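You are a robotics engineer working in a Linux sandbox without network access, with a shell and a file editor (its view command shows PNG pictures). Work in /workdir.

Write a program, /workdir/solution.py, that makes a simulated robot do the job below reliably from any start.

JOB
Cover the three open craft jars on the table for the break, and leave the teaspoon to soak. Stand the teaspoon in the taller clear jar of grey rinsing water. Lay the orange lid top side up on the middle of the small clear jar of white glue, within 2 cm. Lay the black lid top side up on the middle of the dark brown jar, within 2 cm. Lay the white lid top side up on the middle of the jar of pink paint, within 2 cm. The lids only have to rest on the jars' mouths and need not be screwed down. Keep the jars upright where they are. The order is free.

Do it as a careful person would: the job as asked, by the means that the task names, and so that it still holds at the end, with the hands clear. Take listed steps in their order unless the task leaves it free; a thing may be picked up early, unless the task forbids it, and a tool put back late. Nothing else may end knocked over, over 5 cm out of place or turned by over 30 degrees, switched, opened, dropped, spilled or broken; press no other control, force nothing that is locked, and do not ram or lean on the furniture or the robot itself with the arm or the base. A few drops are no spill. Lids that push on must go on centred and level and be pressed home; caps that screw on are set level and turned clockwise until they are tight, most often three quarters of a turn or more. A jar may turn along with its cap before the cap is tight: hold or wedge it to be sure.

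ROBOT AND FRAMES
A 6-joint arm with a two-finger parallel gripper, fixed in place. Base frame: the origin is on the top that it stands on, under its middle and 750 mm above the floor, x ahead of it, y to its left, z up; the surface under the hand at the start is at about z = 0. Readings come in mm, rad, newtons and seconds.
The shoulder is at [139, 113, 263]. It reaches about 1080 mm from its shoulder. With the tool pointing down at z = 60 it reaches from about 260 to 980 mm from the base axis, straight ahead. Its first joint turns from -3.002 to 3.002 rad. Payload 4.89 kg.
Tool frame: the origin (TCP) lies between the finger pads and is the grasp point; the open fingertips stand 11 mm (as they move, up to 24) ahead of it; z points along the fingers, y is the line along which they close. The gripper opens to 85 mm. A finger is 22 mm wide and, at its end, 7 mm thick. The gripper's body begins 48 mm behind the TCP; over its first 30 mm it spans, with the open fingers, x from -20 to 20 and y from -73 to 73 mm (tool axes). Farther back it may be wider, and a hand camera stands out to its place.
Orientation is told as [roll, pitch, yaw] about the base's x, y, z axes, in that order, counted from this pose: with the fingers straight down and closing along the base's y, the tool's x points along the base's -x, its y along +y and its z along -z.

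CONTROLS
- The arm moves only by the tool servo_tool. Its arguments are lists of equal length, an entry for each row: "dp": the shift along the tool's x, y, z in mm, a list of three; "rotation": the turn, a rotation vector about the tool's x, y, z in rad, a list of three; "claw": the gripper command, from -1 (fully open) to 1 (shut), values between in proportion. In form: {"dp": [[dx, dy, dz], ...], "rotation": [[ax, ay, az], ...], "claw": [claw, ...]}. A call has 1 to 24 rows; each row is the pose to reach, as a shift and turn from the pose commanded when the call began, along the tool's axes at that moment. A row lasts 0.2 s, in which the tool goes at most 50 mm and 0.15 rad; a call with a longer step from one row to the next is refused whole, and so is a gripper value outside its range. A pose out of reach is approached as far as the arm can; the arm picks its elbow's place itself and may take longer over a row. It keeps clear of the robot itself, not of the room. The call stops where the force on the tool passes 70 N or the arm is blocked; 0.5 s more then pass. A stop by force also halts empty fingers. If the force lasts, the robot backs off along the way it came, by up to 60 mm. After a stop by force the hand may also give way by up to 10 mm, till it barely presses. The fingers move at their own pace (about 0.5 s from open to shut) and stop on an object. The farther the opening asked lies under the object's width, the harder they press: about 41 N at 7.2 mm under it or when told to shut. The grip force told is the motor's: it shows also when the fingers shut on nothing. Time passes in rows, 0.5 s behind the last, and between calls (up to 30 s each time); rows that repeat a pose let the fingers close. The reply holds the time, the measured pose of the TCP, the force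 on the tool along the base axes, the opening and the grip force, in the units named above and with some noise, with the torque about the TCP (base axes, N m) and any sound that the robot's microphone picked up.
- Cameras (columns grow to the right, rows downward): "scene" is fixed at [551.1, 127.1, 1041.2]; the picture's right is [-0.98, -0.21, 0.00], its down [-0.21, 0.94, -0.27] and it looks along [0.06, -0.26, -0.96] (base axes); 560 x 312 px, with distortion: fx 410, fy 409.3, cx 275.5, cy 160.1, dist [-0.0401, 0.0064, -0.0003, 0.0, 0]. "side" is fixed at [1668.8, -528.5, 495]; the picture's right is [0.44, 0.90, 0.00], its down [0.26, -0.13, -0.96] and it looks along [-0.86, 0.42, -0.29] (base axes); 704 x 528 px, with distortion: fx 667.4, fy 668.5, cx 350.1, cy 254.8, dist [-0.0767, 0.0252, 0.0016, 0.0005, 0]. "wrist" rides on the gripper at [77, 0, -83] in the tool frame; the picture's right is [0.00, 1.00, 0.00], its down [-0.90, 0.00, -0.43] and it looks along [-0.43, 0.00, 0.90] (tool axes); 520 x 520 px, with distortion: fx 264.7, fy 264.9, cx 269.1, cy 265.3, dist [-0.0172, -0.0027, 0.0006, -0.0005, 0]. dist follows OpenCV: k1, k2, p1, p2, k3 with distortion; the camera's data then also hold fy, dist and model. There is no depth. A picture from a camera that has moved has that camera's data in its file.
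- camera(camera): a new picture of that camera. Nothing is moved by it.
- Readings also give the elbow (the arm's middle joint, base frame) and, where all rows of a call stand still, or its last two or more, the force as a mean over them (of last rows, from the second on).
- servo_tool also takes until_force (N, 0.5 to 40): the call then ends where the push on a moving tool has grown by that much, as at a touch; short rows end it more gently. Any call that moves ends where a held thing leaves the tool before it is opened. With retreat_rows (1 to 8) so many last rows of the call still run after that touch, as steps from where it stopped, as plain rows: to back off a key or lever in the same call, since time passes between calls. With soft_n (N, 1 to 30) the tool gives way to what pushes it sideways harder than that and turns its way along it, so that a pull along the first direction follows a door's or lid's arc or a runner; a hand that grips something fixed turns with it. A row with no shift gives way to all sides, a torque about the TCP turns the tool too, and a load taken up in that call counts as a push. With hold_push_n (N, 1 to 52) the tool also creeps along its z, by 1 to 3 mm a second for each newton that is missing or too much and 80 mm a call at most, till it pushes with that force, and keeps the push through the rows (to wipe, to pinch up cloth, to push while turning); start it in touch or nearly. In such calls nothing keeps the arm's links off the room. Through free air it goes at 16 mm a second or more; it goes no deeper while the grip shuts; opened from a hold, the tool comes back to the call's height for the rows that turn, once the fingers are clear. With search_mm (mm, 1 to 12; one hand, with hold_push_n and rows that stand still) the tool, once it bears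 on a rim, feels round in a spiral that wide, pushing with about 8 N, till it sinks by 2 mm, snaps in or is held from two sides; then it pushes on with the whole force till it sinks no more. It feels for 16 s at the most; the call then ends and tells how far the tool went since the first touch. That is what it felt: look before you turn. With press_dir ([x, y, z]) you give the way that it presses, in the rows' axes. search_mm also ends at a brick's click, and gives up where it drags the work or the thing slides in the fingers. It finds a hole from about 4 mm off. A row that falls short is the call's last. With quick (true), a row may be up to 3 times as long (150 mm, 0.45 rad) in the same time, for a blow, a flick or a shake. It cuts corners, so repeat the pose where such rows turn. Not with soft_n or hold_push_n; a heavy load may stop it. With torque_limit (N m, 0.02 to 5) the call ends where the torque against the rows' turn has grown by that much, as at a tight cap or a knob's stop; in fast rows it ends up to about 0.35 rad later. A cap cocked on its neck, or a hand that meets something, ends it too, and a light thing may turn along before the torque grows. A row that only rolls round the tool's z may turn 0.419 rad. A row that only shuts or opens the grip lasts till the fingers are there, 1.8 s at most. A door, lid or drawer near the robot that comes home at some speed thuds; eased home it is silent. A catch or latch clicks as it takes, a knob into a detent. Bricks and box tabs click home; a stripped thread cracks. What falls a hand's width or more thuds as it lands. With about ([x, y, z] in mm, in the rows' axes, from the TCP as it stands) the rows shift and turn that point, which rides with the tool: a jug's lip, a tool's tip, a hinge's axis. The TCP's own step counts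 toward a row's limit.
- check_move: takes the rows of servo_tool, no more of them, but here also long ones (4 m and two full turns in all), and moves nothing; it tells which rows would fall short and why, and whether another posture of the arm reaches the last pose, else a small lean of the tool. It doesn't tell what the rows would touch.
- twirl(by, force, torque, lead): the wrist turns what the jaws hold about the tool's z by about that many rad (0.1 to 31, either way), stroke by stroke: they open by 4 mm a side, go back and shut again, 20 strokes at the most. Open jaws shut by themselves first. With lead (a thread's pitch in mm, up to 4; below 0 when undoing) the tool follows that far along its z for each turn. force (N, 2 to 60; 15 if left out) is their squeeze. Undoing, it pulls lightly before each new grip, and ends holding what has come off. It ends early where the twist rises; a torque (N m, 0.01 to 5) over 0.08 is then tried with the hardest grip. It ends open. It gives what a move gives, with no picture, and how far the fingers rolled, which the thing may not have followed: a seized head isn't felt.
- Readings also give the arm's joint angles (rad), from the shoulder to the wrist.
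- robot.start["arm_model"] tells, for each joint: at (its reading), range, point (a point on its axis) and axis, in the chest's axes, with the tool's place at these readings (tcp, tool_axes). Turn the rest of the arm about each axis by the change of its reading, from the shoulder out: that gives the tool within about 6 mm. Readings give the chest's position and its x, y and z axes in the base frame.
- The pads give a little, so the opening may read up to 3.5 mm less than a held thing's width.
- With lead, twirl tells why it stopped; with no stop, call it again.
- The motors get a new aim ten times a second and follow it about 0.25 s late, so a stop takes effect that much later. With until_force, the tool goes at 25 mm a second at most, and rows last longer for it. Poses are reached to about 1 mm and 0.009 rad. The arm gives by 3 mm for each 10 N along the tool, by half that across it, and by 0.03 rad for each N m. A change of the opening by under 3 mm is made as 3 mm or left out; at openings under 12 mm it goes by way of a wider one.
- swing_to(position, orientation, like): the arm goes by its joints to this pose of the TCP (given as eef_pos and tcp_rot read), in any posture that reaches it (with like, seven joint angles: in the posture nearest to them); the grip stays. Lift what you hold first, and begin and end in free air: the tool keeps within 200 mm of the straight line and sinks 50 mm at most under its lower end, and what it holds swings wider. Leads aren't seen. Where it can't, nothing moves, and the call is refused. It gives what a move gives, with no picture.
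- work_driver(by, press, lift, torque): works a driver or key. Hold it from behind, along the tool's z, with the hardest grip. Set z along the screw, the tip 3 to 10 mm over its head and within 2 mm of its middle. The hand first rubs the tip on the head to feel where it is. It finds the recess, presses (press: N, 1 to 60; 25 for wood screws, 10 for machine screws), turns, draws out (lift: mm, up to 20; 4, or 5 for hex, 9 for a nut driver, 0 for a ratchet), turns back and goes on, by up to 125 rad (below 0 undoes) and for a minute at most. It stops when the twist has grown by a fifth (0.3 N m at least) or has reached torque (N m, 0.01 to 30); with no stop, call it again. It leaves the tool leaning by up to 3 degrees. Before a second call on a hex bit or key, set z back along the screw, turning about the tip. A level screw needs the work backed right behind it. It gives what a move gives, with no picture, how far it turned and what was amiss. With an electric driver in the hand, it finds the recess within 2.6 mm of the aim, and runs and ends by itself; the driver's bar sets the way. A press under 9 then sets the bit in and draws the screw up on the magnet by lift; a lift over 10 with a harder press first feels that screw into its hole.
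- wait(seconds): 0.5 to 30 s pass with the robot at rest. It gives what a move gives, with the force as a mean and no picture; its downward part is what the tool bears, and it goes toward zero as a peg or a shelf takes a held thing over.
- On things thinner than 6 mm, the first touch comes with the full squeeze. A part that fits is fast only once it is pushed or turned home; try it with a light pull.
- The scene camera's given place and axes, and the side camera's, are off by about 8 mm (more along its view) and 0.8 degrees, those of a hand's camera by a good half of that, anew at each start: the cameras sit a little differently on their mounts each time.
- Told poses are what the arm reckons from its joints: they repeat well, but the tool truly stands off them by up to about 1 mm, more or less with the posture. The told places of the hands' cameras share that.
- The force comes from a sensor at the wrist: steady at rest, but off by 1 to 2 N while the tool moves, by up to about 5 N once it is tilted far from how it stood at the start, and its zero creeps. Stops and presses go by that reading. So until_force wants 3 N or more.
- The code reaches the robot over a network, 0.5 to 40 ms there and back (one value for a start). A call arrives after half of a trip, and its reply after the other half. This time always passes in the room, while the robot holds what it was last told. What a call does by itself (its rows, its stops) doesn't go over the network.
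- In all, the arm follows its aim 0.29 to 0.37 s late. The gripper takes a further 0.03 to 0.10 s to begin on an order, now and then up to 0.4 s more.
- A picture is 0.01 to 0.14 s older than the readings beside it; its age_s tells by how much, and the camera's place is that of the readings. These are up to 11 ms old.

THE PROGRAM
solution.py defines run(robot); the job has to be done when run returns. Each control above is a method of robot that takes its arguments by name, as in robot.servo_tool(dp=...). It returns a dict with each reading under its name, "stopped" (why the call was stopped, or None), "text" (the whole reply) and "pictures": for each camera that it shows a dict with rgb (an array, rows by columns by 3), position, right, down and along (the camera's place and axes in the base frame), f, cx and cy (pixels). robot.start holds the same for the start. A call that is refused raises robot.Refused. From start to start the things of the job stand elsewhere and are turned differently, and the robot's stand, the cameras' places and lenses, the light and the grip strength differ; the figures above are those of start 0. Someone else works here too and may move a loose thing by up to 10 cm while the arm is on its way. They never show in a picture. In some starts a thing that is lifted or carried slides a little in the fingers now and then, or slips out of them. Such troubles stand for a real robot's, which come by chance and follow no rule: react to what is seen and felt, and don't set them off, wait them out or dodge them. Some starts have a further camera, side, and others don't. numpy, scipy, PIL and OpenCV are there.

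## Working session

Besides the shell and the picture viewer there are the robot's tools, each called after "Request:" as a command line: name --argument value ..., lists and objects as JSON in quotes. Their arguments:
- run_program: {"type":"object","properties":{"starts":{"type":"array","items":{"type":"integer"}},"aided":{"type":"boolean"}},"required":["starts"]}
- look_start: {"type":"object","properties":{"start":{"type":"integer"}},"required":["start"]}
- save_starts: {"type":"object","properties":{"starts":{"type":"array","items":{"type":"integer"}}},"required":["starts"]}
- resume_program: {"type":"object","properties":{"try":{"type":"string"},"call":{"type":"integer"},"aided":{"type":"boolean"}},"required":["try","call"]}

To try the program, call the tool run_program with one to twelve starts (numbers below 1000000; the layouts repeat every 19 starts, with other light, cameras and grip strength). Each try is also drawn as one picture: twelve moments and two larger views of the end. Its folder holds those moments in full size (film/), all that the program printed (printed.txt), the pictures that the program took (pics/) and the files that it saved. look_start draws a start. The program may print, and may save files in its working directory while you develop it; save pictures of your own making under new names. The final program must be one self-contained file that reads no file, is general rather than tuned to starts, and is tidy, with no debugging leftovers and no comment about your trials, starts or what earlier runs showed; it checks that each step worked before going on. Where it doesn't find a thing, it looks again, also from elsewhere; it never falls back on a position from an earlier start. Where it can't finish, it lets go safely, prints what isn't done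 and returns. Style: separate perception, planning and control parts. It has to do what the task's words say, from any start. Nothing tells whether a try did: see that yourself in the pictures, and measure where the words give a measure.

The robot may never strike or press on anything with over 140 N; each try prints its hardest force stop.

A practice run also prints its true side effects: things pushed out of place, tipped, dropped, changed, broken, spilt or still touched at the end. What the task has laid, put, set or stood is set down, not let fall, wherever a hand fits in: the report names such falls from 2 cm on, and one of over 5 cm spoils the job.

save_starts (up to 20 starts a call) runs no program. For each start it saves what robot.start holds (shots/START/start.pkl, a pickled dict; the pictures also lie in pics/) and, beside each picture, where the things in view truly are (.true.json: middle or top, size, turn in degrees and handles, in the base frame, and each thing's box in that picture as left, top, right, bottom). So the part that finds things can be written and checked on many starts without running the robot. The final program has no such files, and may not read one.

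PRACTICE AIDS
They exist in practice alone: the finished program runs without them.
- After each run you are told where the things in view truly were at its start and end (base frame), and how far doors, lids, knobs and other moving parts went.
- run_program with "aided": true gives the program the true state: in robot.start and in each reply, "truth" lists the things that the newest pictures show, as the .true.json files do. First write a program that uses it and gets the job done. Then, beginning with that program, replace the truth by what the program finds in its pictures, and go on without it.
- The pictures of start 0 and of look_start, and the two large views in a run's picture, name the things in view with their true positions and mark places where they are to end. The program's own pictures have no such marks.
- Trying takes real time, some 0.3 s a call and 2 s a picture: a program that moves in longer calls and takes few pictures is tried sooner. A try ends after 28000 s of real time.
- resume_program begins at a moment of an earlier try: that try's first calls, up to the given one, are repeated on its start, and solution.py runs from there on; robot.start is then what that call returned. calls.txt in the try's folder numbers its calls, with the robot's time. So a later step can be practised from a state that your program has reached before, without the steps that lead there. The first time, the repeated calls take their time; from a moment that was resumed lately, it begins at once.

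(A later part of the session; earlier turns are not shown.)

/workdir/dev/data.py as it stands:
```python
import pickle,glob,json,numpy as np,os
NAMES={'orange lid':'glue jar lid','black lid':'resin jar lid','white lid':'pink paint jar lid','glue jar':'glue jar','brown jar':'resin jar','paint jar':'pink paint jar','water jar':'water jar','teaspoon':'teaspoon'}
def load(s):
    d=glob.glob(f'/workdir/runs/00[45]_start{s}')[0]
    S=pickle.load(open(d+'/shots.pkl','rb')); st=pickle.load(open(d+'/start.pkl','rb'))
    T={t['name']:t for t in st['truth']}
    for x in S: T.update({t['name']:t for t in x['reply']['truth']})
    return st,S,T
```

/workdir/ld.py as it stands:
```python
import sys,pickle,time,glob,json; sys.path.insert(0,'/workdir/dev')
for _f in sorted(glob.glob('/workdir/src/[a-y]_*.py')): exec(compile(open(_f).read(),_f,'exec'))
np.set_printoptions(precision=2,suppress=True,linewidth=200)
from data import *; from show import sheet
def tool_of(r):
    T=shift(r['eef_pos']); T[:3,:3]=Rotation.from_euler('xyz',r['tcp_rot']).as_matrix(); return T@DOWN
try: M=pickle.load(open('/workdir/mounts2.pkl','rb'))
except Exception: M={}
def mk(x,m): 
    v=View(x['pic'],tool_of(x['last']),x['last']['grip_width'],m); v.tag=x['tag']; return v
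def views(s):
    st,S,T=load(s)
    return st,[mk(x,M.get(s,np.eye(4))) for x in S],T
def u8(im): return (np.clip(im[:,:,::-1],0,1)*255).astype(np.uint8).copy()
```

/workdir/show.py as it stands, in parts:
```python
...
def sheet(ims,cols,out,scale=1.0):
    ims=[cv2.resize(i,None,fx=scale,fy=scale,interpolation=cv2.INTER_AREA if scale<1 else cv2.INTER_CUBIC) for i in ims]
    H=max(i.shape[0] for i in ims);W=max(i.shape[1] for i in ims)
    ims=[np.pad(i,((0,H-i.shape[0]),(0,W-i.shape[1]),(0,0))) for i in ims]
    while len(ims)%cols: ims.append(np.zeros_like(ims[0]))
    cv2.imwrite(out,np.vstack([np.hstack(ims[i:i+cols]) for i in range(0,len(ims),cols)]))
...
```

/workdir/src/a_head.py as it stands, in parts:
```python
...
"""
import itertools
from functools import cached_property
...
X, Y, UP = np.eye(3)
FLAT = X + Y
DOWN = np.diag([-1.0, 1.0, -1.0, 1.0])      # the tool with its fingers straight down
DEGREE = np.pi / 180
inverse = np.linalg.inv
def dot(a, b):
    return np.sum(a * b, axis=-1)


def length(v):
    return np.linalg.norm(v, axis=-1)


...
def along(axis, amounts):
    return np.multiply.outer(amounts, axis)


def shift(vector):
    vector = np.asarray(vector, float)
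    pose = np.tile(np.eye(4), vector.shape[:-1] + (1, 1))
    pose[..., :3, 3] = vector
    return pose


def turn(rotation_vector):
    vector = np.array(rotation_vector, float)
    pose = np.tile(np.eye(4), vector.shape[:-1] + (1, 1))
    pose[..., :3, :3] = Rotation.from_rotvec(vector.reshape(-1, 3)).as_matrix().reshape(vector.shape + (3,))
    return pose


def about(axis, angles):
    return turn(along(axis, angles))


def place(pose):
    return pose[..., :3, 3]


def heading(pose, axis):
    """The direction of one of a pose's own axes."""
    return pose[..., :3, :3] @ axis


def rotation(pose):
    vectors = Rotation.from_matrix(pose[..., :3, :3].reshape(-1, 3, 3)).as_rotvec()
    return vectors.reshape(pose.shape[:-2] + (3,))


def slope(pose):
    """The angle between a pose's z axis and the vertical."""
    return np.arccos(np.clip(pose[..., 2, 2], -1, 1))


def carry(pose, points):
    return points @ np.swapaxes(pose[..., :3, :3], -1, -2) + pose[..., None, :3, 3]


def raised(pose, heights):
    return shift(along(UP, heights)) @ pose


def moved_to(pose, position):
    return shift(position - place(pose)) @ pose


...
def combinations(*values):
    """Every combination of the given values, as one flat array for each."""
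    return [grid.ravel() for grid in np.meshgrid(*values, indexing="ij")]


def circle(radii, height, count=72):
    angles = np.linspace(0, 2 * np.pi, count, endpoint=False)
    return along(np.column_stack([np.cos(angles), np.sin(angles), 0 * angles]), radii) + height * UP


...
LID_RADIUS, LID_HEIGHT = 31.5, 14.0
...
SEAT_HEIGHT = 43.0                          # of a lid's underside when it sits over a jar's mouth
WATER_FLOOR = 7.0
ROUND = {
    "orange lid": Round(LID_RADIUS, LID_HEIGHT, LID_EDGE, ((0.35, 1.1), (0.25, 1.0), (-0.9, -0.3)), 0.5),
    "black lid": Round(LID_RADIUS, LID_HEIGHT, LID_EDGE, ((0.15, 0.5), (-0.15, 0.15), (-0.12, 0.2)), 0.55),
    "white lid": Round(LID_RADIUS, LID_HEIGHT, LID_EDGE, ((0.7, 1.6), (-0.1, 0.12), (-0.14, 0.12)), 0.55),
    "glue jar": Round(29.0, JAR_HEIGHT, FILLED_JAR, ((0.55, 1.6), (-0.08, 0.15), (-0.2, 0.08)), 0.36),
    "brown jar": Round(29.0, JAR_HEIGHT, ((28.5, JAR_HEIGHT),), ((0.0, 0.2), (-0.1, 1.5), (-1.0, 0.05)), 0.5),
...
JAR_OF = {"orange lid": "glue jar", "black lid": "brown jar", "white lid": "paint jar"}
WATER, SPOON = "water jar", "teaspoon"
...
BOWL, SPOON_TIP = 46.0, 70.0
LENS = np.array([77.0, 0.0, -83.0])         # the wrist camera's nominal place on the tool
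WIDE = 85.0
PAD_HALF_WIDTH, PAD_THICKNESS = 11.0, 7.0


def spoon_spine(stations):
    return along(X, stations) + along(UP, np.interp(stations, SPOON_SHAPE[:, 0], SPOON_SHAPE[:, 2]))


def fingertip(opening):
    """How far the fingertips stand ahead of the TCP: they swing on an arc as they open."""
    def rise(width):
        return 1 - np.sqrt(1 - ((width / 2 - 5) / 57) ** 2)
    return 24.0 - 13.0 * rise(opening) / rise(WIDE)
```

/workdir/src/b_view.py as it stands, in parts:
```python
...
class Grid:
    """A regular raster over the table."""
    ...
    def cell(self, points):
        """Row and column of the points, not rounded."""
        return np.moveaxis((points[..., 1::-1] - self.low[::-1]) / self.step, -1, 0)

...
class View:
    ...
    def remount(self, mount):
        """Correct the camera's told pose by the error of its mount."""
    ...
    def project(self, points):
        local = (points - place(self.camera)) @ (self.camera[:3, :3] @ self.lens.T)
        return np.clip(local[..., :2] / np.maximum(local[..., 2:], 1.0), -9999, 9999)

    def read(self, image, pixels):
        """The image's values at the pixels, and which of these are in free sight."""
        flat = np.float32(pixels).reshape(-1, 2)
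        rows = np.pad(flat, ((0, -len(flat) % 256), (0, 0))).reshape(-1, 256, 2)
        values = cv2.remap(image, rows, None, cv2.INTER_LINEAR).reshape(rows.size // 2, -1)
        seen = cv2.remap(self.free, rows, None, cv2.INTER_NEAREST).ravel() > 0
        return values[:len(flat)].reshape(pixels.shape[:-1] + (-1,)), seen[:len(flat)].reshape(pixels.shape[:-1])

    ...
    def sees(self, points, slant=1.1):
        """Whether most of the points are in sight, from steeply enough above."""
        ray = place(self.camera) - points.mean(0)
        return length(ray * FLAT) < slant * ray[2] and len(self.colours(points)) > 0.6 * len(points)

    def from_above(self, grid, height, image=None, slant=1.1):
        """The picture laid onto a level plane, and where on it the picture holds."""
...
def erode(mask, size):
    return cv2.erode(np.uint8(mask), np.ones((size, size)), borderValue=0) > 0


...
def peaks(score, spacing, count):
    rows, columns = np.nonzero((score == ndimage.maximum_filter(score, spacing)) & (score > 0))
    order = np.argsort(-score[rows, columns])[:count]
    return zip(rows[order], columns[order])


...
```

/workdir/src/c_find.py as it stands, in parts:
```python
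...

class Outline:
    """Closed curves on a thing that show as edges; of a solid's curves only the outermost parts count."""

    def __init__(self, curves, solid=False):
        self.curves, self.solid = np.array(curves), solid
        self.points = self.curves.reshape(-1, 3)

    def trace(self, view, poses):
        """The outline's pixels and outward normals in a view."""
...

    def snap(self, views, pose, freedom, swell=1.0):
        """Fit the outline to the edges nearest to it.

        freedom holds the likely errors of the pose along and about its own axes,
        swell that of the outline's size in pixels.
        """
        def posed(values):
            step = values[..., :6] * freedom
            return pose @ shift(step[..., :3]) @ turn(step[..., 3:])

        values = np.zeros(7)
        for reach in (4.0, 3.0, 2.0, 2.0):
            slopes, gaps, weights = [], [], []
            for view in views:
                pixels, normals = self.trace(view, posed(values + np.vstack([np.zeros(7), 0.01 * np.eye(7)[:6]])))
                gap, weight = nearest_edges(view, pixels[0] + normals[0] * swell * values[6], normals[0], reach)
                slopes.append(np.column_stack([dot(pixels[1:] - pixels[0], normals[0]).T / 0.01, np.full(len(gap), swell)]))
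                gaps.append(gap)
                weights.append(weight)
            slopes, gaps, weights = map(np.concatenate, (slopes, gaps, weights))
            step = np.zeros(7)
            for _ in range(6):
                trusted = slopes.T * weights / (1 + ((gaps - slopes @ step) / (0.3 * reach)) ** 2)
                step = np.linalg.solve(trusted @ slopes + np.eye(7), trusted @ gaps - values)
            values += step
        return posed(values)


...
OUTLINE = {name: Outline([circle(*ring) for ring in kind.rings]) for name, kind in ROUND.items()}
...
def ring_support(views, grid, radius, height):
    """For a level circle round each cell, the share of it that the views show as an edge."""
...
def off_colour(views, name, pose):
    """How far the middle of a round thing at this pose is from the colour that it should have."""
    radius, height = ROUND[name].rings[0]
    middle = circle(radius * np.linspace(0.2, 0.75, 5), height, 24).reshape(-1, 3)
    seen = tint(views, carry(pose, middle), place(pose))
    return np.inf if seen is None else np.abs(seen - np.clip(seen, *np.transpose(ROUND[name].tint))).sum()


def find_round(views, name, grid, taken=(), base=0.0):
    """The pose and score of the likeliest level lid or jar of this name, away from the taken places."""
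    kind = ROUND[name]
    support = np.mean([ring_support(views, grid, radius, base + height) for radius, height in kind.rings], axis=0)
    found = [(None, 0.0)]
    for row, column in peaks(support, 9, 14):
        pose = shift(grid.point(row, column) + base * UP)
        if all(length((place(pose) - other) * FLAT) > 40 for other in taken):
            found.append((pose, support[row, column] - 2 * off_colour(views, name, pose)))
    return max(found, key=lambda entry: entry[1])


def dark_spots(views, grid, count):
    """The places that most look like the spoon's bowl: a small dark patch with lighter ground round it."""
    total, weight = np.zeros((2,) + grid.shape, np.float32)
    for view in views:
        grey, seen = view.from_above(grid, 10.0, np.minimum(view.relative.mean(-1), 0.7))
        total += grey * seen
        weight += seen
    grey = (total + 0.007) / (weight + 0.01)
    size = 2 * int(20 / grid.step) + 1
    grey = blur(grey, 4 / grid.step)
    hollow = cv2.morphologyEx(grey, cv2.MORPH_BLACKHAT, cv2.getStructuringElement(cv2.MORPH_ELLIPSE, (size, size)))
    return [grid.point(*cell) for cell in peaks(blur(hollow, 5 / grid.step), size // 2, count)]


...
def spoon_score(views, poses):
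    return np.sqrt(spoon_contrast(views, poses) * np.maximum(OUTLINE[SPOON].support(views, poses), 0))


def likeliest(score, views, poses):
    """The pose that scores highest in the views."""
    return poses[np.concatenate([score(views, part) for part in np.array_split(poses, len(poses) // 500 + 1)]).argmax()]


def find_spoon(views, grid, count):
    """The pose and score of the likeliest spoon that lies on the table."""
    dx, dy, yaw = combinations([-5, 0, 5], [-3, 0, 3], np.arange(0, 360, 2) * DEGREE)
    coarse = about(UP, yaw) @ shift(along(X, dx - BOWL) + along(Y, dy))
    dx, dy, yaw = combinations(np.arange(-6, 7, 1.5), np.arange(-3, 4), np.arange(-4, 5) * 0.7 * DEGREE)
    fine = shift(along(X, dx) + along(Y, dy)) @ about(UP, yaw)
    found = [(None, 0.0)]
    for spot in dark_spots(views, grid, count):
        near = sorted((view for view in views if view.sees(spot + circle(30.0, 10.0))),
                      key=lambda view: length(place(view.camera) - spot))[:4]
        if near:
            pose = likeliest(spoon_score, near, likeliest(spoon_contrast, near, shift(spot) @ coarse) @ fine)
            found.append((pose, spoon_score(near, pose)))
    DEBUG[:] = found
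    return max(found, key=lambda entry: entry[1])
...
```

View /workdir/view/s.png

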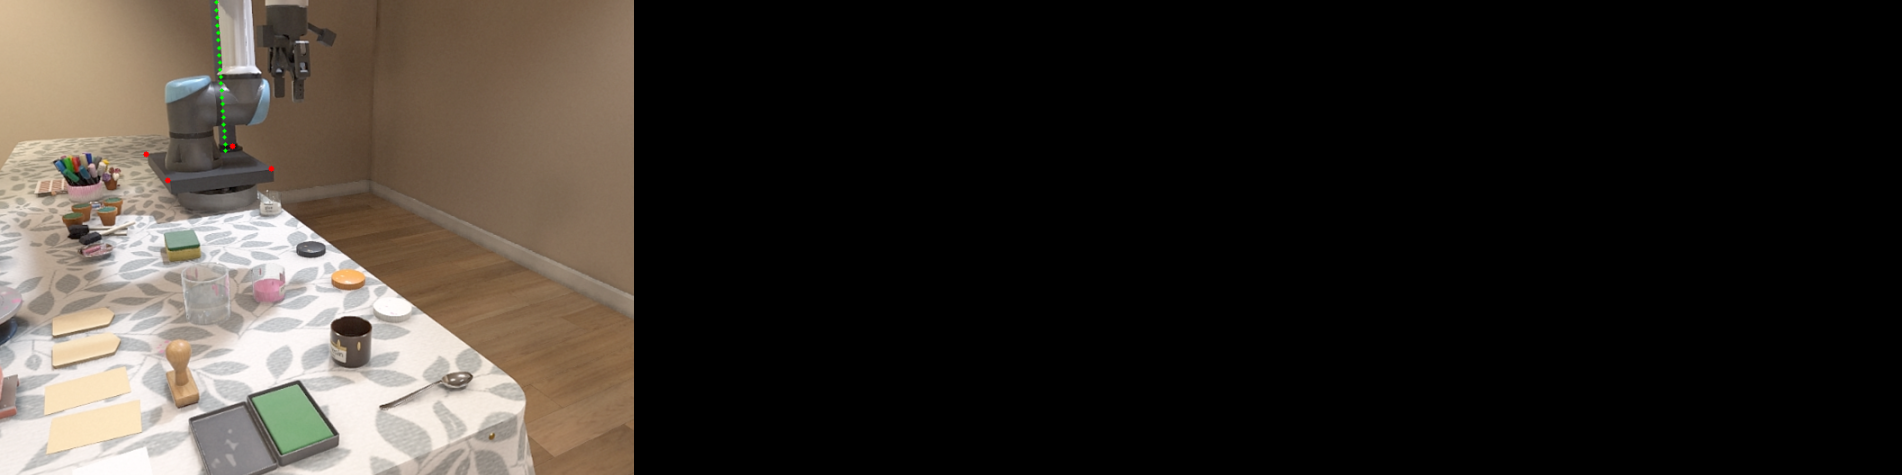

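```bash
cd /workdir && python3 - <<'EOF'
p='src/c_find.py'; s=open(p).read()
i=s.index('def find_round(')
j=s.index('def dark_spots(')
s=s[:i]+'''def ring_peaks(views, name, grid, base):
    """Level poses at this height whose rings show as edges round the right colour, with their scores."""
    support = np.mean([ring_support(views, grid, radius, base + height) for radius, height in ROUND[name].rings], axis=0)
    poses = [(shift(grid.point(*cell) + base * UP), support[cell]) for cell in peaks(support, 9, 14)]
    return ranked((pose, score - 2 * off_colour(views, name, pose)) for pose, score in poses)


def ranked(scored, least=0.0):
    return sorted((entry for entry in scored if entry[1] > least), key=lambda entry: -entry[1])


def nearest_views(views, points, count=4):
    seeing = (view for view in views if view.sees(points))
    return sorted(seeing, key=lambda view: length(place(view.camera) - points.mean(0)))[:count]


def find_jar(views, name, grid):
    """Poses and scores of what may be this jar, open and upright on the table."""
    return [(OUTLINE[name].snap(nearest_views(views, carry(pose, OUTLINE[name].points[::8])) or views, pose, SLIDING), score)
            for pose, score in ring_peaks(views, name, grid, 0.0)[:4]]


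def find_lid(views, name, grid):
    """Poses and scores of what may be this lid: flat on the table, or else lying on something."""
    outline, found = OUTLINE[name], []
    for base in (0.0, SEAT_HEIGHT + 2, 15.0, 30.0):
        for pose, _ in ring_peaks(views, name, grid, base)[:3]:
            near = nearest_views(views, carry(pose, outline.points[::8]))
            if len(near) > 1:
                pose = outline.snap(near, pose, LOOSE, swell=0.2, reaches=(8, 6, 4, 3, 2, 2))
                if abs(pose[2, 3]) < 4 and slope(pose) < 6 * DEGREE:
                    pose = outline.snap(near, shift(place(pose) * FLAT), SLIDING)
                if pose[2, 3] > -1:
                    found.append((pose, outline.support(near, pose) - 2 * off_colour(near, name, pose)))
        if ranked(found, 0.85):
            break
    return ranked(found)


'''+s[j:]
i=s.index('def find_spoon(')
s=s[:i]+'''def on_cloth(views, points):
    """The share of the points that lie on the tablecloth."""
    return np.mean(np.concatenate([value[seen] for value, seen in (view.read(view.cloth, view.project(points)) for view in views)] + [[[0]]]))


def find_spoon(views, grid):
    """Poses and scores of what may be the spoon, lying on the table."""
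    dx, dy, yaw = combinations([-5, 0, 5], [-3, 0, 3], np.arange(0, 360, 2) * DEGREE)
    coarse = about(UP, yaw) @ shift(along(X, dx - BOWL) + along(Y, dy))
    dx, dy, yaw = combinations(np.arange(-6, 7, 1.5), np.arange(-3, 4), np.arange(-4, 5) * 0.7 * DEGREE)
    fine = shift(along(X, dx) + along(Y, dy)) @ about(UP, yaw)
    found = []
    for spot in dark_spots(views, grid, 6 + 3 * len(views)):
        near = nearest_views(views, spot + circle(30.0, 10.0))
        if near:
            pose = likeliest(spoon_contrast, near, shift(spot) @ coarse)
            for _ in range(2):
                pose = likeliest(spoon_score, near, pose @ fine)
            ground = on_cloth(near, carry(pose, circle(1.0, 0.0) * (75, 25, 0) + 10 * X))
            found.append((OUTLINE[SPOON].snap(near, pose, SLIDING_AND_TURNING, swell=0.5),
                          spoon_score(near, pose) * min(ground + 0.3, 1)))
    return ranked(found)


def find(views, name, grid):
    """Poses and scores of what may be the named thing, the likeliest first."""
    if name == SPOON:
        return find_spoon(views, grid)
    return find_lid(views, name, grid) if name in JAR_OF else find_jar(views, name, grid)


# ----------------------------------------------------------------------------
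# Perception: what the hand holds
# ----------------------------------------------------------------------------

def as_seen_from_tool(view):
    """The same picture in the tool's frame, with the load no longer masked."""
    twin = copy.copy(view)
    twin.told, twin.tool, twin.load = inverse(view.tool) @ view.told, np.eye(4), None
    twin.remount(inverse(view.told) @ view.camera)
    return twin


def held_pose(views, name, expected):
    """Where a thing sits in the fingers, in the tool's frame, and how well it is seen there.

    Between the flat pads it can only slide in their plane and turn about the line along which they close.
    """
    views, outline = [as_seen_from_tool(view) for view in views], OUTLINE[name]
    score = spoon_score if name == SPOON else outline.support
    pivot = shift(UP * (fingertip(views[0].opening) - 6))
    pose = expected
    for span in (1.0, 0.25):
        dx, dz, pitch = (span * values for values in combinations(np.arange(-15, 16, 3), np.arange(-12, 13, 3),
                                                                  np.arange(-32, 33, 4) * DEGREE))
        poses = shift(along(X, dx) + along(UP, dz)) @ pivot @ about(Y, pitch) @ inverse(pivot) @ pose
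        change = length(carry(poses, outline.points[::8]) - carry(expected, outline.points[::8])).mean(-1)
        pose = poses[np.argmax(scores(score, views, poses) - 0.003 * change)]
    frame = moved_to(np.eye(4), place(pose))
    pose = outline.snap(views, pose, IN_FINGERS, swell=0.2, frame=frame)
    return pose, score(views, pose)


# ----------------------------------------------------------------------------
# Perception: the table and what else stands on it
# ----------------------------------------------------------------------------

class Clutter:
    """The space that other things may fill: all above the table through which no view sees the cloth."""
    LAYER = 10.0

    def __init__(self, views, own):
        self.grid = Grid([place(view.camera) for view in views], 300, 6.0)
        layers = np.arange(0, 200, self.LAYER)
        clear, seen = np.zeros((2, len(layers)) + self.grid.shape, int)
        for view, (index, height) in itertools.product(views, enumerate(layers)):
            cloth, visible = view.from_above(self.grid, height, view.cloth, slant=1.3)
            clear[index] += (cloth > 0) & visible
            seen[index] += visible
        labels, _ = ndimage.label(erode(clear[0] > 0.6 * seen[0], 3))
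        cells = np.argwhere(labels == np.bincount(labels[labels > 0], minlength=1).argmax())
        self.table = cv2.fillConvexPoly(np.zeros(self.grid.shape, np.uint8), cv2.convexHull(np.int32(cells[:, ::-1])), 1) > 0
        points = self.grid.points()
        other = self.table & (np.hypot(*np.maximum(np.abs(points - PLATE_MIDDLE) - PLATE_HALF, 0).T[:2]).T > 15)
        for centre, radius in own:
            other &= length((points - centre) * FLAT) > radius
        filled = np.logical_and.accumulate(clear == 0) & other
        self.gap = ndimage.distance_transform_edt(~filled, (self.LAYER, self.grid.step, self.grid.step)) - self.grid.step
        self.room = ndimage.distance_transform_edt(self.table & ~filled[0], self.grid.step)

    def distance(self, points):
        cells = [points[..., 2] / self.LAYER, *self.grid.cell(points)]
        above = np.maximum(points[..., 2] - self.LAYER * (len(self.gap) - 1), 0)
        return ndimage.map_coordinates(self.gap, cells, order=1, mode="nearest") + above

    def room_at(self, points):
        """How far it is from these places to the nearest clutter or edge of the table."""
        return ndimage.map_coordinates(self.room, self.grid.cell(points), order=1)

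'''
s=s.replace('''def likeliest(score, views, poses):
    """The pose that scores highest in the views."""
    return poses[np.concatenate([score(views, part) for part in np.array_split(poses, len(poses) // 500 + 1)]).argmax()]
''','''def scores(score, views, poses):
    return np.concatenate([score(views, part) for part in np.array_split(poses, len(poses) // 500 + 1)])


def likeliest(score, views, poses):
    return poses[scores(score, views, poses).argmax()]
''')
s=s.replace('''    def snap(self, views, pose, freedom, swell=1.0):
        """Fit the outline to the edges nearest to it.

        freedom holds the likely errors of the pose along and about its own axes,
        swell that of the outline's size in pixels.
        """
        def posed(values):
            step = values[..., :6] * freedom
            return pose @ shift(step[..., :3]) @ turn(step[..., 3:])

        values = np.zeros(7)
        for reach in (4.0, 3.0, 2.0, 2.0):
''','''    def snap(self, views, pose, freedom, swell=1.0, reaches=(4, 3, 2, 2), frame=None):
        """Fit the outline to the edges nearest to it, looking ever fewer pixels far.

        freedom holds the likely errors of the pose along and about the axes of frame
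        (its own, unless given), and swell that of the outline's size in pixels.
        """
        def posed(values):
            step = values[..., :6] * freedom
            return frame @ shift(step[..., :3]) @ turn(step[..., 3:]) @ inverse(frame) @ pose

        frame, values = pose if frame is None else frame, np.zeros(7)
        for reach in reaches:
''')
s=s.replace('''class Outline:''','''SLIDING = (3, 3, 0, 0, 0, 0)
SLIDING_AND_TURNING = (3, 3, 0, 0, 0, 0.05)
LOOSE = (5, 5, 8, 0.2, 0.2, 0)
IN_FINGERS = (1, 0.5, 1, 0.005, 0.03, 0.005)


class Outline:''')
open(p,'w').write(s)
p='src/a_head.py'; s=open(p).read()
s=s.replace('import itertools','import copy\nimport itertools')
s=s.replace('''PAD_HALF_WIDTH, PAD_THICKNESS = 11.0, 7.0
''','''PAD_HALF_WIDTH, PAD_THICKNESS = 11.0, 7.0
PLATE_MIDDLE, PLATE_HALF = np.array([25.0, -50.0, 50.0]), np.array([135.0, 170.0, 52.0])     # the robot's own stand
POST, POST_RADIUS = np.array([-70.0, -165.0, 0.0]), 28.0
''')
open(p,'w').write(s)
EOF
cat > src/d_plan.py <<'EOF'

# ----------------------------------------------------------------------------
# Planning
# ----------------------------------------------------------------------------

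class Trouble(Exception):
    """A step did not work out."""


class Arm:
    """Kinematics of the arm with its elbow up and its hand hanging down."""

    def __init__(self, start):
        model = start["arm_model"]
        point, axis = np.array(model["point"]), np.array(model["axis"])
        side = axis[1]
        self.origin = np.array(start["chest position"]) + point[0]
        self.upper, self.fore = (length(link - side * (link @ side)) for link in (point[3] - point[1], point[4] - point[3]))
        self.offset = (point[5] - point[0]) @ side
        self.wrist = abs((point[6] - point[5]) @ axis[5])
        self.hand = (np.array(model["tcp"]) - point[5]) @ axis[6]
        self.limits = np.array(model["range"])[[0, 1, 3, 4, 5, 6]] + [0.06, -0.06]
        self.limits[2] = 0.25, 2.72             # neither stretched out nor folded onto itself
        self.limits[4] = 0.45, np.pi - 0.45     # clear of the wrist's singular postures

    @staticmethod
    def plane(azimuth):
        return heading(about(UP, azimuth), X), heading(about(UP, azimuth), Y)

    def joints(self, tools):
        """The joint angles for the tool poses, and whether they are within reach."""
        x, z = heading(tools, X), heading(tools, UP)
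        wrist = place(tools) - self.hand * z - self.origin
        span = np.maximum(length(wrist * FLAT), self.offset)
        azimuth = np.arctan2(wrist[..., 1], wrist[..., 0]) - np.arcsin(self.offset / span)
        ahead, side = self.plane(azimuth)
        swing = np.arccos(np.clip(dot(z, side), -1, 1))
        pitch = np.arctan2(-dot(z, ahead), -z[..., 2])
        link = np.cos(pitch)[..., None] * ahead - along(UP, np.sin(pitch))
        out, up = dot(wrist - self.wrist * link, ahead), (wrist - self.wrist * link)[..., 2]
        elbow = np.arccos(np.clip((out ** 2 + up ** 2 - self.upper ** 2 - self.fore ** 2) / (2 * self.upper * self.fore), -1, 1))
        shoulder = np.arctan2(out, up) - np.arctan2(self.fore * np.sin(elbow), self.upper + self.fore * np.cos(elbow))
        roll = np.arctan2(dot(x, np.cross(link, z)), -dot(x, link))
        joints = np.stack([azimuth, shoulder, elbow, shoulder + elbow - pitch, swing, roll], -1)
        return joints, np.all((joints > self.limits[:, 0]) & (joints < self.limits[:, 1]), -1) & (out > 0)

    def chain(self, joints):
        """The tool poses for the joint angles, and the middles of the elbow's and the wrist's housings."""
        def lean(angle):
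            return np.sin(angle) * ahead + np.cos(angle) * UP

        ahead, side = self.plane(joints[..., 0])
        shoulder, elbow, bend, swing, roll = (joints[..., index, None] for index in range(1, 6))
        pitch = shoulder + elbow - bend
        link = lean(pitch + np.pi / 2)
        z = np.cos(swing) * side - np.sin(swing) * lean(pitch)
        x = np.sin(roll) * np.cross(link, z) - np.cos(roll) * link
        top = self.origin + self.upper * lean(shoulder)
        first = top + self.fore * lean(shoulder + elbow)
        second = first + self.offset * side
        third = second + self.wrist * link
        tools = shift(third + self.hand * z)
        tools[..., :3, :3] = np.stack([x, np.cross(z, x), z], -1)
        return tools, np.stack([top + self.offset * side, first, second, third], -2)


def hand_spheres(opening):
    """Spheres (x, y, z, radius) in the tool's frame that stand in for the gripper and its camera."""
    half, tip = opening / 2, fingertip(opening)
    finger = np.array([(x, half + 3.5, tip - 4, 5) for x in (-7, 0, 7)] + [(x, half + 4, tip - 16, 8) for x in (-5, 5)]
                      + [(0, half + 8, tip - 32, 14), (0, half + 8, tip - 52, 20), (0, 50, -72, 24)])
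    body = [(0, 0, -75, 30), (0, 0, -120, 42), (0, 0, -160, 44), (0, 0, -200, 46),
            (85, 0, -102, 28), (55, 0, -125, 18), (-45, 0, -103, 25)]
    return np.vstack([finger, finger * (1, -1, 1, 1), body])


def thing_spheres(name):
    """Spheres that stand in for a lid or the spoon, in its own frame."""
    if name == SPOON:
        stations = np.array([-64, -45, -25, -5, 15, 38, 56])
        return np.column_stack([spoon_spine(stations), np.where(stations > 20, 15, 6)])
    centres = np.vstack([circle(LID_RADIUS - 7, LID_HEIGHT / 2, 12), circle(10.0, LID_HEIGHT / 2, 4)])
    return np.column_stack([centres, np.full(len(centres), 8)])


def cylinder_distance(points, foot, radius, height):
    out, up = length((points - foot) * FLAT) - radius, points[..., 2] - foot[2] - height
    return np.hypot(np.maximum(out, 0), np.maximum(up, 0)) + np.minimum(np.maximum(out, up), 0)


class World:
    """Where the things were last seen, and what the hand holds."""

    def __init__(self):
        self.things = {}
        self.clutter = None
        self.held = self.in_hand = None

    def load(self):
        """Spheres for the held thing, in the tool's frame."""
        if self.held is None:
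            return np.zeros((0, 4))
        spheres = thing_spheres(self.held)
        return np.column_stack([carry(self.in_hand, spheres[:, :3]), spheres[:, 3]])

    def distance(self, points, without=()):
        """How far the points are from all that stands on the table."""
        gaps = [length(np.maximum(np.abs(points - PLATE_MIDDLE) - PLATE_HALF, 0)), length((points - POST) * FLAT) - POST_RADIUS]
        if self.clutter:
            gaps.append(self.clutter.distance(points))
        for name, pose in self.things.items():
            if name == self.held or name in without:
                continue
            if name == SPOON:
                spheres = thing_spheres(name)
                gaps.append((length(points[..., None, :] - carry(pose, spheres[:, :3])) - spheres[:, 3]).min(-1))
            else:
                radius, height = ROUND[name][:2]
                gaps.append(cylinder_distance(points, place(pose), radius, height + radius * np.sin(slope(pose))))
        return np.min(gaps, axis=0)


class Planner:
    """Ranks poses and routes by the room they leave and by how easily the arm reaches them."""
    HOVER = 105.0       # the height at which the TCP comes and goes over the table

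    def __init__(self, arm, world):
        self.arm, self.world = arm, world

    def clearance(self, tools, opening, without=(), loaded=False):
        """The least gap between the robot and its surroundings, or minus infinity where it does not reach."""
        joints, reached = self.arm.joints(tools)
        spheres = np.vstack([hand_spheres(opening)] + [self.world.load()] * loaded)
        centres = np.concatenate([carry(tools, spheres[:, :3]), self.arm.chain(joints)[1]], -2)
        radii = np.r_[spheres[:, 3], 66, 60, 55, 55]
        gaps = np.minimum(self.world.distance(centres, without), np.where(radii > 15, centres[..., 2], np.inf))
        return np.where(reached, (gaps - radii).min(-1), -np.inf)

    def cost(self, tools, opening, without=(), loaded=False):
        """The cost of each sequence of tool poses; infinite where one of them is out of reach or touches something."""
        gap = self.clearance(tools, opening, without, loaded).min(-1)
        elbow = self.arm.joints(tools)[0][..., 2]
        strain = (np.maximum(0.6 - elbow, 0) + np.maximum(elbow - 2.55, 0)).max(-1)
        return np.where(gap > 2, (np.clip(22 - gap, 0, 22) / 8) ** 2 + 4 * strain, np.inf)

    def travel(self, start, goals):
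        return 0.25 * np.abs(self.arm.joints(goals)[0] - self.arm.joints(start)[0]).sum(-1)

    def approach(self, tools, height=None):
        """Each tool pose at the end of a sequence that comes straight down to it."""
        rise = np.maximum((height or self.HOVER) - tools[..., 2, 3], 30)
        return raised(tools[..., None, :, :], rise[..., None] * (1, 0.5, 0))

    @staticmethod
    def cheapest(options, costs):
        order = np.argsort(costs)[:12]
        return options[order[np.isfinite(costs[order])]]

    # Routes

    def sweep(self, start, goal, fractions, hump):
        """Poses on the way round the base from start to goal, arching upwards by hump."""
        first, last = self.arm.joints(np.array([start, goal]))[0]
        tools = self.arm.chain(first + along(last - first, fractions))[0]
        ends = place(np.array([start, goal])) - self.arm.origin
        polar = np.column_stack([np.arctan2(ends[:, 1], ends[:, 0]), length(ends * FLAT), ends[:, 2]])
        azimuth, radius, height = (polar[0] + along(polar[1] - polar[0], fractions)).T
        height = height + hump * (1 - (2 * fractions - 1) ** 4)
        return moved_to(tools, self.arm.origin + self.arm.plane(azimuth)[0] * radius[:, None] + along(UP, height))

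    def route(self, start, goal, opening):
        """The rows of the lowest route that leaves enough room."""
        fractions, humps = np.linspace(0, 1, 61), np.array([0, 15, 30, 50, 80, 120, 170])
        paths = np.array([self.sweep(start, goal, fractions, hump) for hump in humps])
        gaps = self.clearance(paths, opening, loaded=True)
        wanted = np.minimum(20, np.minimum(gaps[0, 0] + 60 * fractions, gaps[0, -1] + 60 * (1 - fractions)).clip(0))
        lack = (wanted - gaps)[:, 2:-2].max(-1).clip(0)
        best = lack.argmin()
        if lack[best] > 15:
            raise Trouble("no free route")
        steps = inverse(paths[best, :-1]) @ paths[best, 1:]
        rows = np.r_[0, np.cumsum(np.maximum(length(place(steps)) / 42, length(rotation(steps)) / 0.125) + 1e-6)]
        return self.sweep(start, goal, np.interp(eased(rows[-1]), rows, fractions), humps[best])

    # Viewpoints

    def survey(self, aim, swing=0.0):
        """Tool poses whose pictures overlap to cover the table in the direction of aim."""
        frame = shift(self.arm.origin * FLAT) @ about(UP, np.arctan2(*(aim - self.arm.origin)[1::-1]) + swing)
        stations = ((340, -160, 135), (260, -200, 20), (520, -200, 50), (780, -200, 50), (760, 0, 0), (780, 200, -50),
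                    (520, 200, -50), (520, 0, 0), (260, 0, 0), (260, 200, -20), (340, 160, -135))
        for ahead, left, yaw in stations:
            tools = shift(np.array([ahead, left, 280]) + along(X, np.arange(0, 130, 20))) @ about(UP, yaw * DEGREE)
            tools = frame @ tools @ DOWN @ shift(-LENS * X)
            yield from tools[self.clearance(tools, WIDE, loaded=True) > 3][:1]

    def stereo(self, target, height, like, opening):
        """Pairs of tool poses that put the lens at this height, to either side of the target."""
        yaw, pitch, rise = combinations(np.arange(-180, 180, 15) * DEGREE, np.arange(-36, 37, 12) * DEGREE, (0, 40, 80))
        axes = (about(UP, np.arctan2(-like[1, 0], -like[0, 0]) + yaw) @ about(Y, pitch) @ DOWN)[:, None]
        gazes = carry(axes[:, 0], np.array([(-0.1, -0.33, 1), (-0.1, 0.33, 1)]))
        lenses = target + gazes * ((height + rise - target[2])[:, None] / gazes[..., 2])[..., None]
        pairs = shift(lenses) @ axes @ shift(-LENS)
        costs = self.cost(pairs, opening, loaded=True) + self.travel(like, pairs).mean(-1) + 3 * np.abs(pitch) + rise / 40
        return self.cheapest(pairs, costs)

    # Lids

    def lid_grasps(self, lid, pitch):
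        """For each pitch, tool poses all round the lid that take its sides between the fingertips."""
        tip = along(UP, 2 + PAD_HALF_WIDTH * np.abs(np.sin(pitch))) - along(X, 13 * np.sin(pitch))
        grasp = shift(tip) @ about(Y, pitch) @ DOWN @ shift(-fingertip(2 * LID_RADIUS) * UP)
        return lid @ about(UP, np.arange(0, 360, 10) * DEGREE) @ grasp[:, None]

    def lid_pick(self, name, start):
        """Approaches to a lid with a grasp that also serves to lay it on its jar."""
        jar, pitch = JAR_OF[name], np.arange(-40, 41, 10) * DEGREE
        picks = self.approach(self.lid_grasps(self.world.things[name], pitch))
        costs = self.cost(picks, WIDE, (name,)) + self.travel(start, picks[..., 0, :, :])
        if jar in self.world.things:
            seats = self.approach(self.lid_grasps(raised(self.world.things[jar], SEAT_HEIGHT), pitch))
            costs += self.cost(seats, LID_RELEASE, (name, jar)).min(-1, keepdims=True)
        return self.cheapest(picks.reshape(-1, 3, 4, 4), (costs + 3 * np.abs(pitch)[:, None]).ravel())

    def lid_placement(self, seat, start, without):
        """Approaches that bring the held lid level onto this seat."""
        lid = start @ self.world.in_hand
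        level = turn(np.cross(heading(lid, UP), UP) / np.sinc(slope(lid) / np.pi)) @ start
        tools = about(UP, np.arange(0, 360, 10) * DEGREE) @ level
        tools = self.approach(shift(seat - place(tools @ self.world.in_hand)) @ tools)
        return self.cheapest(tools, self.cost(tools, LID_RELEASE, without) + 2 * self.travel(start, tools[:, 0]))

    # The spoon

    @staticmethod
    def spoon_grasps(station, lean, roll, yaw):
        """Tool poses in the spoon's frame that pinch its handle, with the fingertips just clear of the table.

        With yaw zero the camera is over the bowl, and a positive lean points the fingers towards it.
        """
        axes = about(X, roll) @ about(Y, -lean) @ about(UP, yaw + np.pi) @ DOWN
        tips = np.array([(x, y, 0) for x in (-PAD_HALF_WIDTH, PAD_HALF_WIDTH) for y in (-1, 1)])
        tips = tips * (1, SPOON_OPENING / 2 + PAD_THICKNESS, 1)
        spine = spoon_spine(station + 0 * lean)
        depth = np.minimum((spine[..., 2] - 1.5 + carry(axes, tips)[..., 2].min(-1)) / -axes[..., 2, 2], 8)
        corner = np.clip(13 * np.sin(lean) * np.cos(yaw), -6, 6)
        depth = depth + np.abs(corner * np.tan(lean))
        return shift(spine) @ axes @ shift(along(UP, depth - fingertip(8.0)) + along(X, corner))

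    def standing_poses(self):
        """Spoon poses with the bowl's tip on the floor of the water jar and the handle leaning clear of its rim."""
        azimuth, elevation = combinations(np.arange(0, 360, 15) * DEGREE, np.array([62, 68, 75]) * DEGREE)
        beyond = 0.4 * (ROUND[WATER].height - WATER_FLOOR) / np.tan(elevation)
        return (raised(self.world.things[WATER], WATER_FLOOR) @ about(UP, azimuth) @ shift(along(X, beyond))
                @ about(Y, elevation) @ shift(-spoon_spine(SPOON_TIP)))

    def spoon_placement(self, in_hand, start=None):
        """Approaches that stand the spoon in the water jar when it is held like this, and their costs."""
        tools = self.standing_poses() @ inverse(in_hand)
        tools = raised(tools[:, None], np.array([ROUND[WATER].height + 15, 45, 0]))
        costs = 0.3 * self.cost(tools, SPOON_OPENING, (SPOON,)) + self.cost(tools, SPOON_OPENING, (SPOON, WATER))
        costs += 2 * slope(tools[:, 0] @ DOWN) ** 2
        return tools, costs if start is None else costs + self.travel(start, tools[:, 0])

    def standing_grasps(self):
        """Grasps far enough up the handle to stand the spoon in the jar, and what that costs with each."""
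        lean = np.array([15, 22, 30, 38]) * DEGREE
        grasps = self.spoon_grasps(-32.0, lean, 0 * lean, 0 * lean)
        return grasps, np.array([self.spoon_placement(inverse(grasp))[1].min() for grasp in grasps]) + lean

    def spoon_pick(self, start):
        """Approaches to the spoon from which it can go straight into the jar."""
        grasps, costs = self.standing_grasps()
        picks = self.approach(self.world.things[SPOON] @ grasps)
        return self.cheapest(picks, costs + self.cost(picks, SPOON_OPENING, (SPOON,)) + self.travel(start, picks[:, 0]))

    def spoon_fetch(self, start):
        """Approaches to the spoon that only serve to move it to a handier place."""
        station, lean, roll, yaw = combinations([-20, -5, 8], np.arange(-40, 41, 10) * DEGREE,
                                                np.arange(-20, 21, 5) * DEGREE, [0, np.pi])
        picks = self.approach(self.world.things[SPOON] @ self.spoon_grasps(station, lean, roll, yaw))
        costs = np.abs(lean) + 5 * np.abs(roll) + np.abs(station) / 30 + 1.5 * yaw / np.pi
        return self.cheapest(picks, costs + self.cost(picks, SPOON_OPENING, (SPOON,)) + self.travel(start, picks[:, 0]))

    # Setting things aside

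    def free_poses(self, name, near, count=250):
        """Level poses on bare cloth for a lid or the spoon, the nearest and roomiest first."""
        clutter = self.world.clutter
        spots = clutter.grid.points()[::4, ::4][clutter.room[::4, ::4] > 40]
        poses = (shift(spots)[:, None] @ about(UP, np.arange(0, 360, 30) * DEGREE)).reshape(-1, 4, 4)
        spheres = thing_spheres(name)
        centres = carry(poses, spheres[:, :3])
        room = (np.minimum(clutter.room_at(centres), self.world.distance(centres, (name,))) - spheres[:, 3]).min(-1)
        radius = length((place(poses) - self.arm.origin) * FLAT)
        costs = length(place(poses) - near) / 200 + np.clip(45 - room, 0, 45) / 10 + (np.abs(radius - 580) - 180).clip(0) / 30
        order = np.argsort(costs)[:count]
        return poses[order], costs[order]

    def set_aside(self, start, opening):
        """Approaches that lay the held thing on the table, where it is easy to take again."""
        name = self.world.held
        poses, costs = self.free_poses(name, place(start) * FLAT)
        tools = self.approach(poses @ inverse(self.world.in_hand))
        costs = costs + self.cost(tools, opening) + self.travel(start, tools[:, 0])
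        if name == SPOON and WATER in self.world.things:
            grasps, later = self.standing_grasps()
            later = self.cost(self.approach(poses[:, None] @ grasps), SPOON_OPENING) + later
            costs += np.minimum(later.min(-1), 100)
        return self.cheapest(tools, costs)


def eased(rows):
    """Distances, in rows at full pace, at which to set the rows of a move that starts and ends gently."""
    count = int(np.ceil(rows)) + 2
    paces = np.minimum(1, np.minimum(np.arange(1, count + 1), np.arange(count, 0, -1)) / 3)
    return rows * np.cumsum(paces) / paces.sum()

EOF
cat >> src/a_head.py <<'EOF'
EOF
sed -i 's/^WIDE = 85.0/WIDE, LID_RELEASE, SPOON_OPENING = 85.0, 78.0, 28.0/' src/a_head.py
cat > t7.py <<'EOF'
from ld import *
ims=[]
for s in range(19,38):
    st,V,T=views(s); S=[v for v in V if v.tag=='survey']; w=World(); arm=Arm(st); pl=Planner(arm,w)
    for n in NAMES:
        t=T[NAMES[n]]; w.things[n]=shift(np.array(t['centre'])*FLAT)@about(UP,t['yaw']*DEGREE*(n==SPOON))
    t=time.time()
    own=[(place(p),ROUND[n].radius+20) for n,p in w.things.items() if n!=SPOON]+[(c,30) for c in carry(w.things[SPOON],thing_spheres(SPOON)[:,:3])]
    w.clutter=Clutter(S,own); t1=time.time()-t; start=tool_of(st); line=f'{s} {t1:.1f} '
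    for n in JAR_OF:
        o=pl.lid_pick(n,start); line+=f'{n[0]}:{len(o)} '+(f'{slope(o[0,2]@DOWN)/DEGREE:.0f}° gap {pl.clearance(o[0],85,(n,)).min():.0f} | ' if len(o) else '')
    o=pl.spoon_pick(start); line+=f'spoon {len(o)} '+(f'{slope(o[0,2]@DOWN)/DEGREE:.0f}° gap {pl.clearance(o[0],28,(SPOON,)).min():.0f}' if len(o) else '')
    line+=' '+str(pl.standing_grasps()[1])
    if not len(o):
        o=pl.spoon_fetch(start); line+=f' fetch {len(o)} {rotation(inverse(w.things[SPOON])@o[0,2]@DOWN)/DEGREE} {place(inverse(w.things[SPOON])@o[0,2])}'
        w.held,w.in_hand=SPOON,inverse(o[0,2])@w.things[SPOON]; a=pl.set_aside(o[0,0],28); line+=f' aside {len(a)} {place(a[0,2])-place(o[0,2])}'; w.held=None
    line+=' st '+''.join(str(min(9,len(pl.stereo(place(p)+20*UP,210,start,85)))) for p in w.things.values())
    print(line,round(time.time()-t,1))
    if s in (19,22,26,27,30,32,34,35):
        c=w.clutter; h=(c.gap<=0).sum(0)*10; im=cv2.applyColorMap(np.uint8(np.clip(h*1.5,0,255)),cv2.COLORMAP_JET); im[h==0]=200; im[~c.table]=60; im=cv2.resize(im,None,fx=2,fy=2,interpolation=0)
        for n,p in w.things.items(): cv2.circle(im,np.int32(c.grid.cell(place(p))[::-1]*2).tolist(),10,(0,0,0),1)
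        ims.append(im)
sheet(ims,4,'view/s.png')
EOF
python3 t7.py
```

```text
19 0.8 o:12 0° gap 23 | b:12 0° gap 41 | w:12 0° gap 41 | spoon 4 38° gap 30 [2.91 2.59 2.22 1.78] st 99999999 1.1
20 0.8 o:12 0° gap 41 | b:12 0° gap 22 | w:12 0° gap 33 | spoon 0  [2.91 2.59 2.22 1.78] fetch 12 [  0. -10.  -0.] [-5.48  0.   27.67] aside 12 [-192.63 -163.73   -0.  ] st 99999999 1.1
21 0.8 o:12 0° gap 41 | b:12 0° gap 36 | w:12 0° gap 41 | spoon 4 38° gap 30 [2.91 2.59 2.22 1.78] st 99999999 1.1
22 0.8 o:12 0° gap 25 | b:12 0° gap 41 | w:12 0° gap 41 | spoon 3 15° gap 35 [2.91 2.59 2.22 1.78] st 99999999 1.1
23 0.8 o:12 0° gap 36 | b:12 0° gap 41 | w:12 0° gap 41 | spoon 4 38° gap 30 [2.91 2.59 2.22 1.78] st 99999999 1.1
24 0.8 o:12 10° gap 42 | b:12 0° gap 24 | w:12 0° gap 41 | spoon 4 38° gap 30 [2.91 2.59 2.22 1.78] st 99999999 1.1
25 0.8 o:12 0° gap 41 | b:12 0° gap 23 | w:12 0° gap 41 | spoon 4 38° gap 30 [2.91 2.59 2.22 1.78] st 99999999 1.0
26 0.8 o:12 0° gap 41 | b:12 0° gap 26 | w:12 10° gap 42 | spoon 0  [2.91 2.59 2.22 1.78] fetch 12 [ 15.69   0.   179.32] [-4.52  0.   27.67] aside 12 [-274.94  153.87   -0.  ] st 99999999 1.2
27 0.8 o:12 0° gap 41 | b:12 0° gap 25 | w:12 0° gap 41 | spoon 0  [2.91 2.59 2.22 1.78] fetch 12 [  0.   0. 180.] [-5.    0.   27.91] aside 12 [-92.32  41.08   0.  ] st 99999999 1.2
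28 0.8 o:12 0° gap 25 | b:12 0° gap 33 | w:12 0° gap 26 | spoon 4 30° gap 20 [2.91 2.59 2.22 1.78] st 99999999 1.1
29 0.7 o:12 0° gap 26 | b:12 0° gap 19 | w:12 0° gap 41 | spoon 0  [2.91 2.59 2.22 1.78] fetch 12 [  0.   0. 180.] [-5.    0.   27.91] aside 12 [-122.56 -115.31    0.  ] st 99999999 1.1
30 0.7 o:12 30° gap 26 | b:12 0° gap 41 | w:12 0° gap 41 | spoon 0  [2.91 2.59 2.22 1.78] fetch 12 [ -0.    15.69 179.32] [-5.    2.97 28.77] aside 12 [  77.88 -210.92    0.  ] st 99999999 1.1
31 0.8 o:12 10° gap 42 | b:12 0° gap 41 | w:12 0° gap 41 | spoon 4 38° gap 30 [2.91 2.59 2.22 1.78] st 99999999 1.1
32 0.8 o:12 0° gap 41 | b:12 0° gap 27 | w:12 0° gap 41 | spoon 1 22° gap 2 [2.91 2.59 2.22 1.78] st 99999999 1.0
33 0.8 o:12 10° gap 22 | b:12 0° gap 21 | w:12 0° gap 41 | spoon 4 38° gap 20 [2.91 2.59 2.22 1.78] st 99999999 1.0
34 0.7 o:12 30° gap 23 | b:12 0° gap 41 | w:12 0° gap 41 | spoon 0  [2.91 2.59 2.22 1.78] fetch 12 [  0.   0. 180.] [-5.    0.   27.91] aside 12 [-119.2  -153.44    0.  ] st 99999999 1.1
35 0.8 o:12 10° gap 25 | b:12 0° gap 41 | w:12 0° gap 41 | spoon 4 38° gap 30 [2.91 2.59 2.22 1.78] st 99999999 1.1
36 0.8 o:12 10° gap 42 | b:12 0° gap 27 | w:12 0° gap 29 | spoon 2 15° gap 21 [2.91 2.59 2.22 1.78] st 99999999 1.1
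37 0.7 o:12 10° gap 42 | b:12 0° gap 22 | w:12 0° gap 41 | spoon 4 22° gap 28 [2.91 2.59 2.22 1.78] st 99999999 1.0
```

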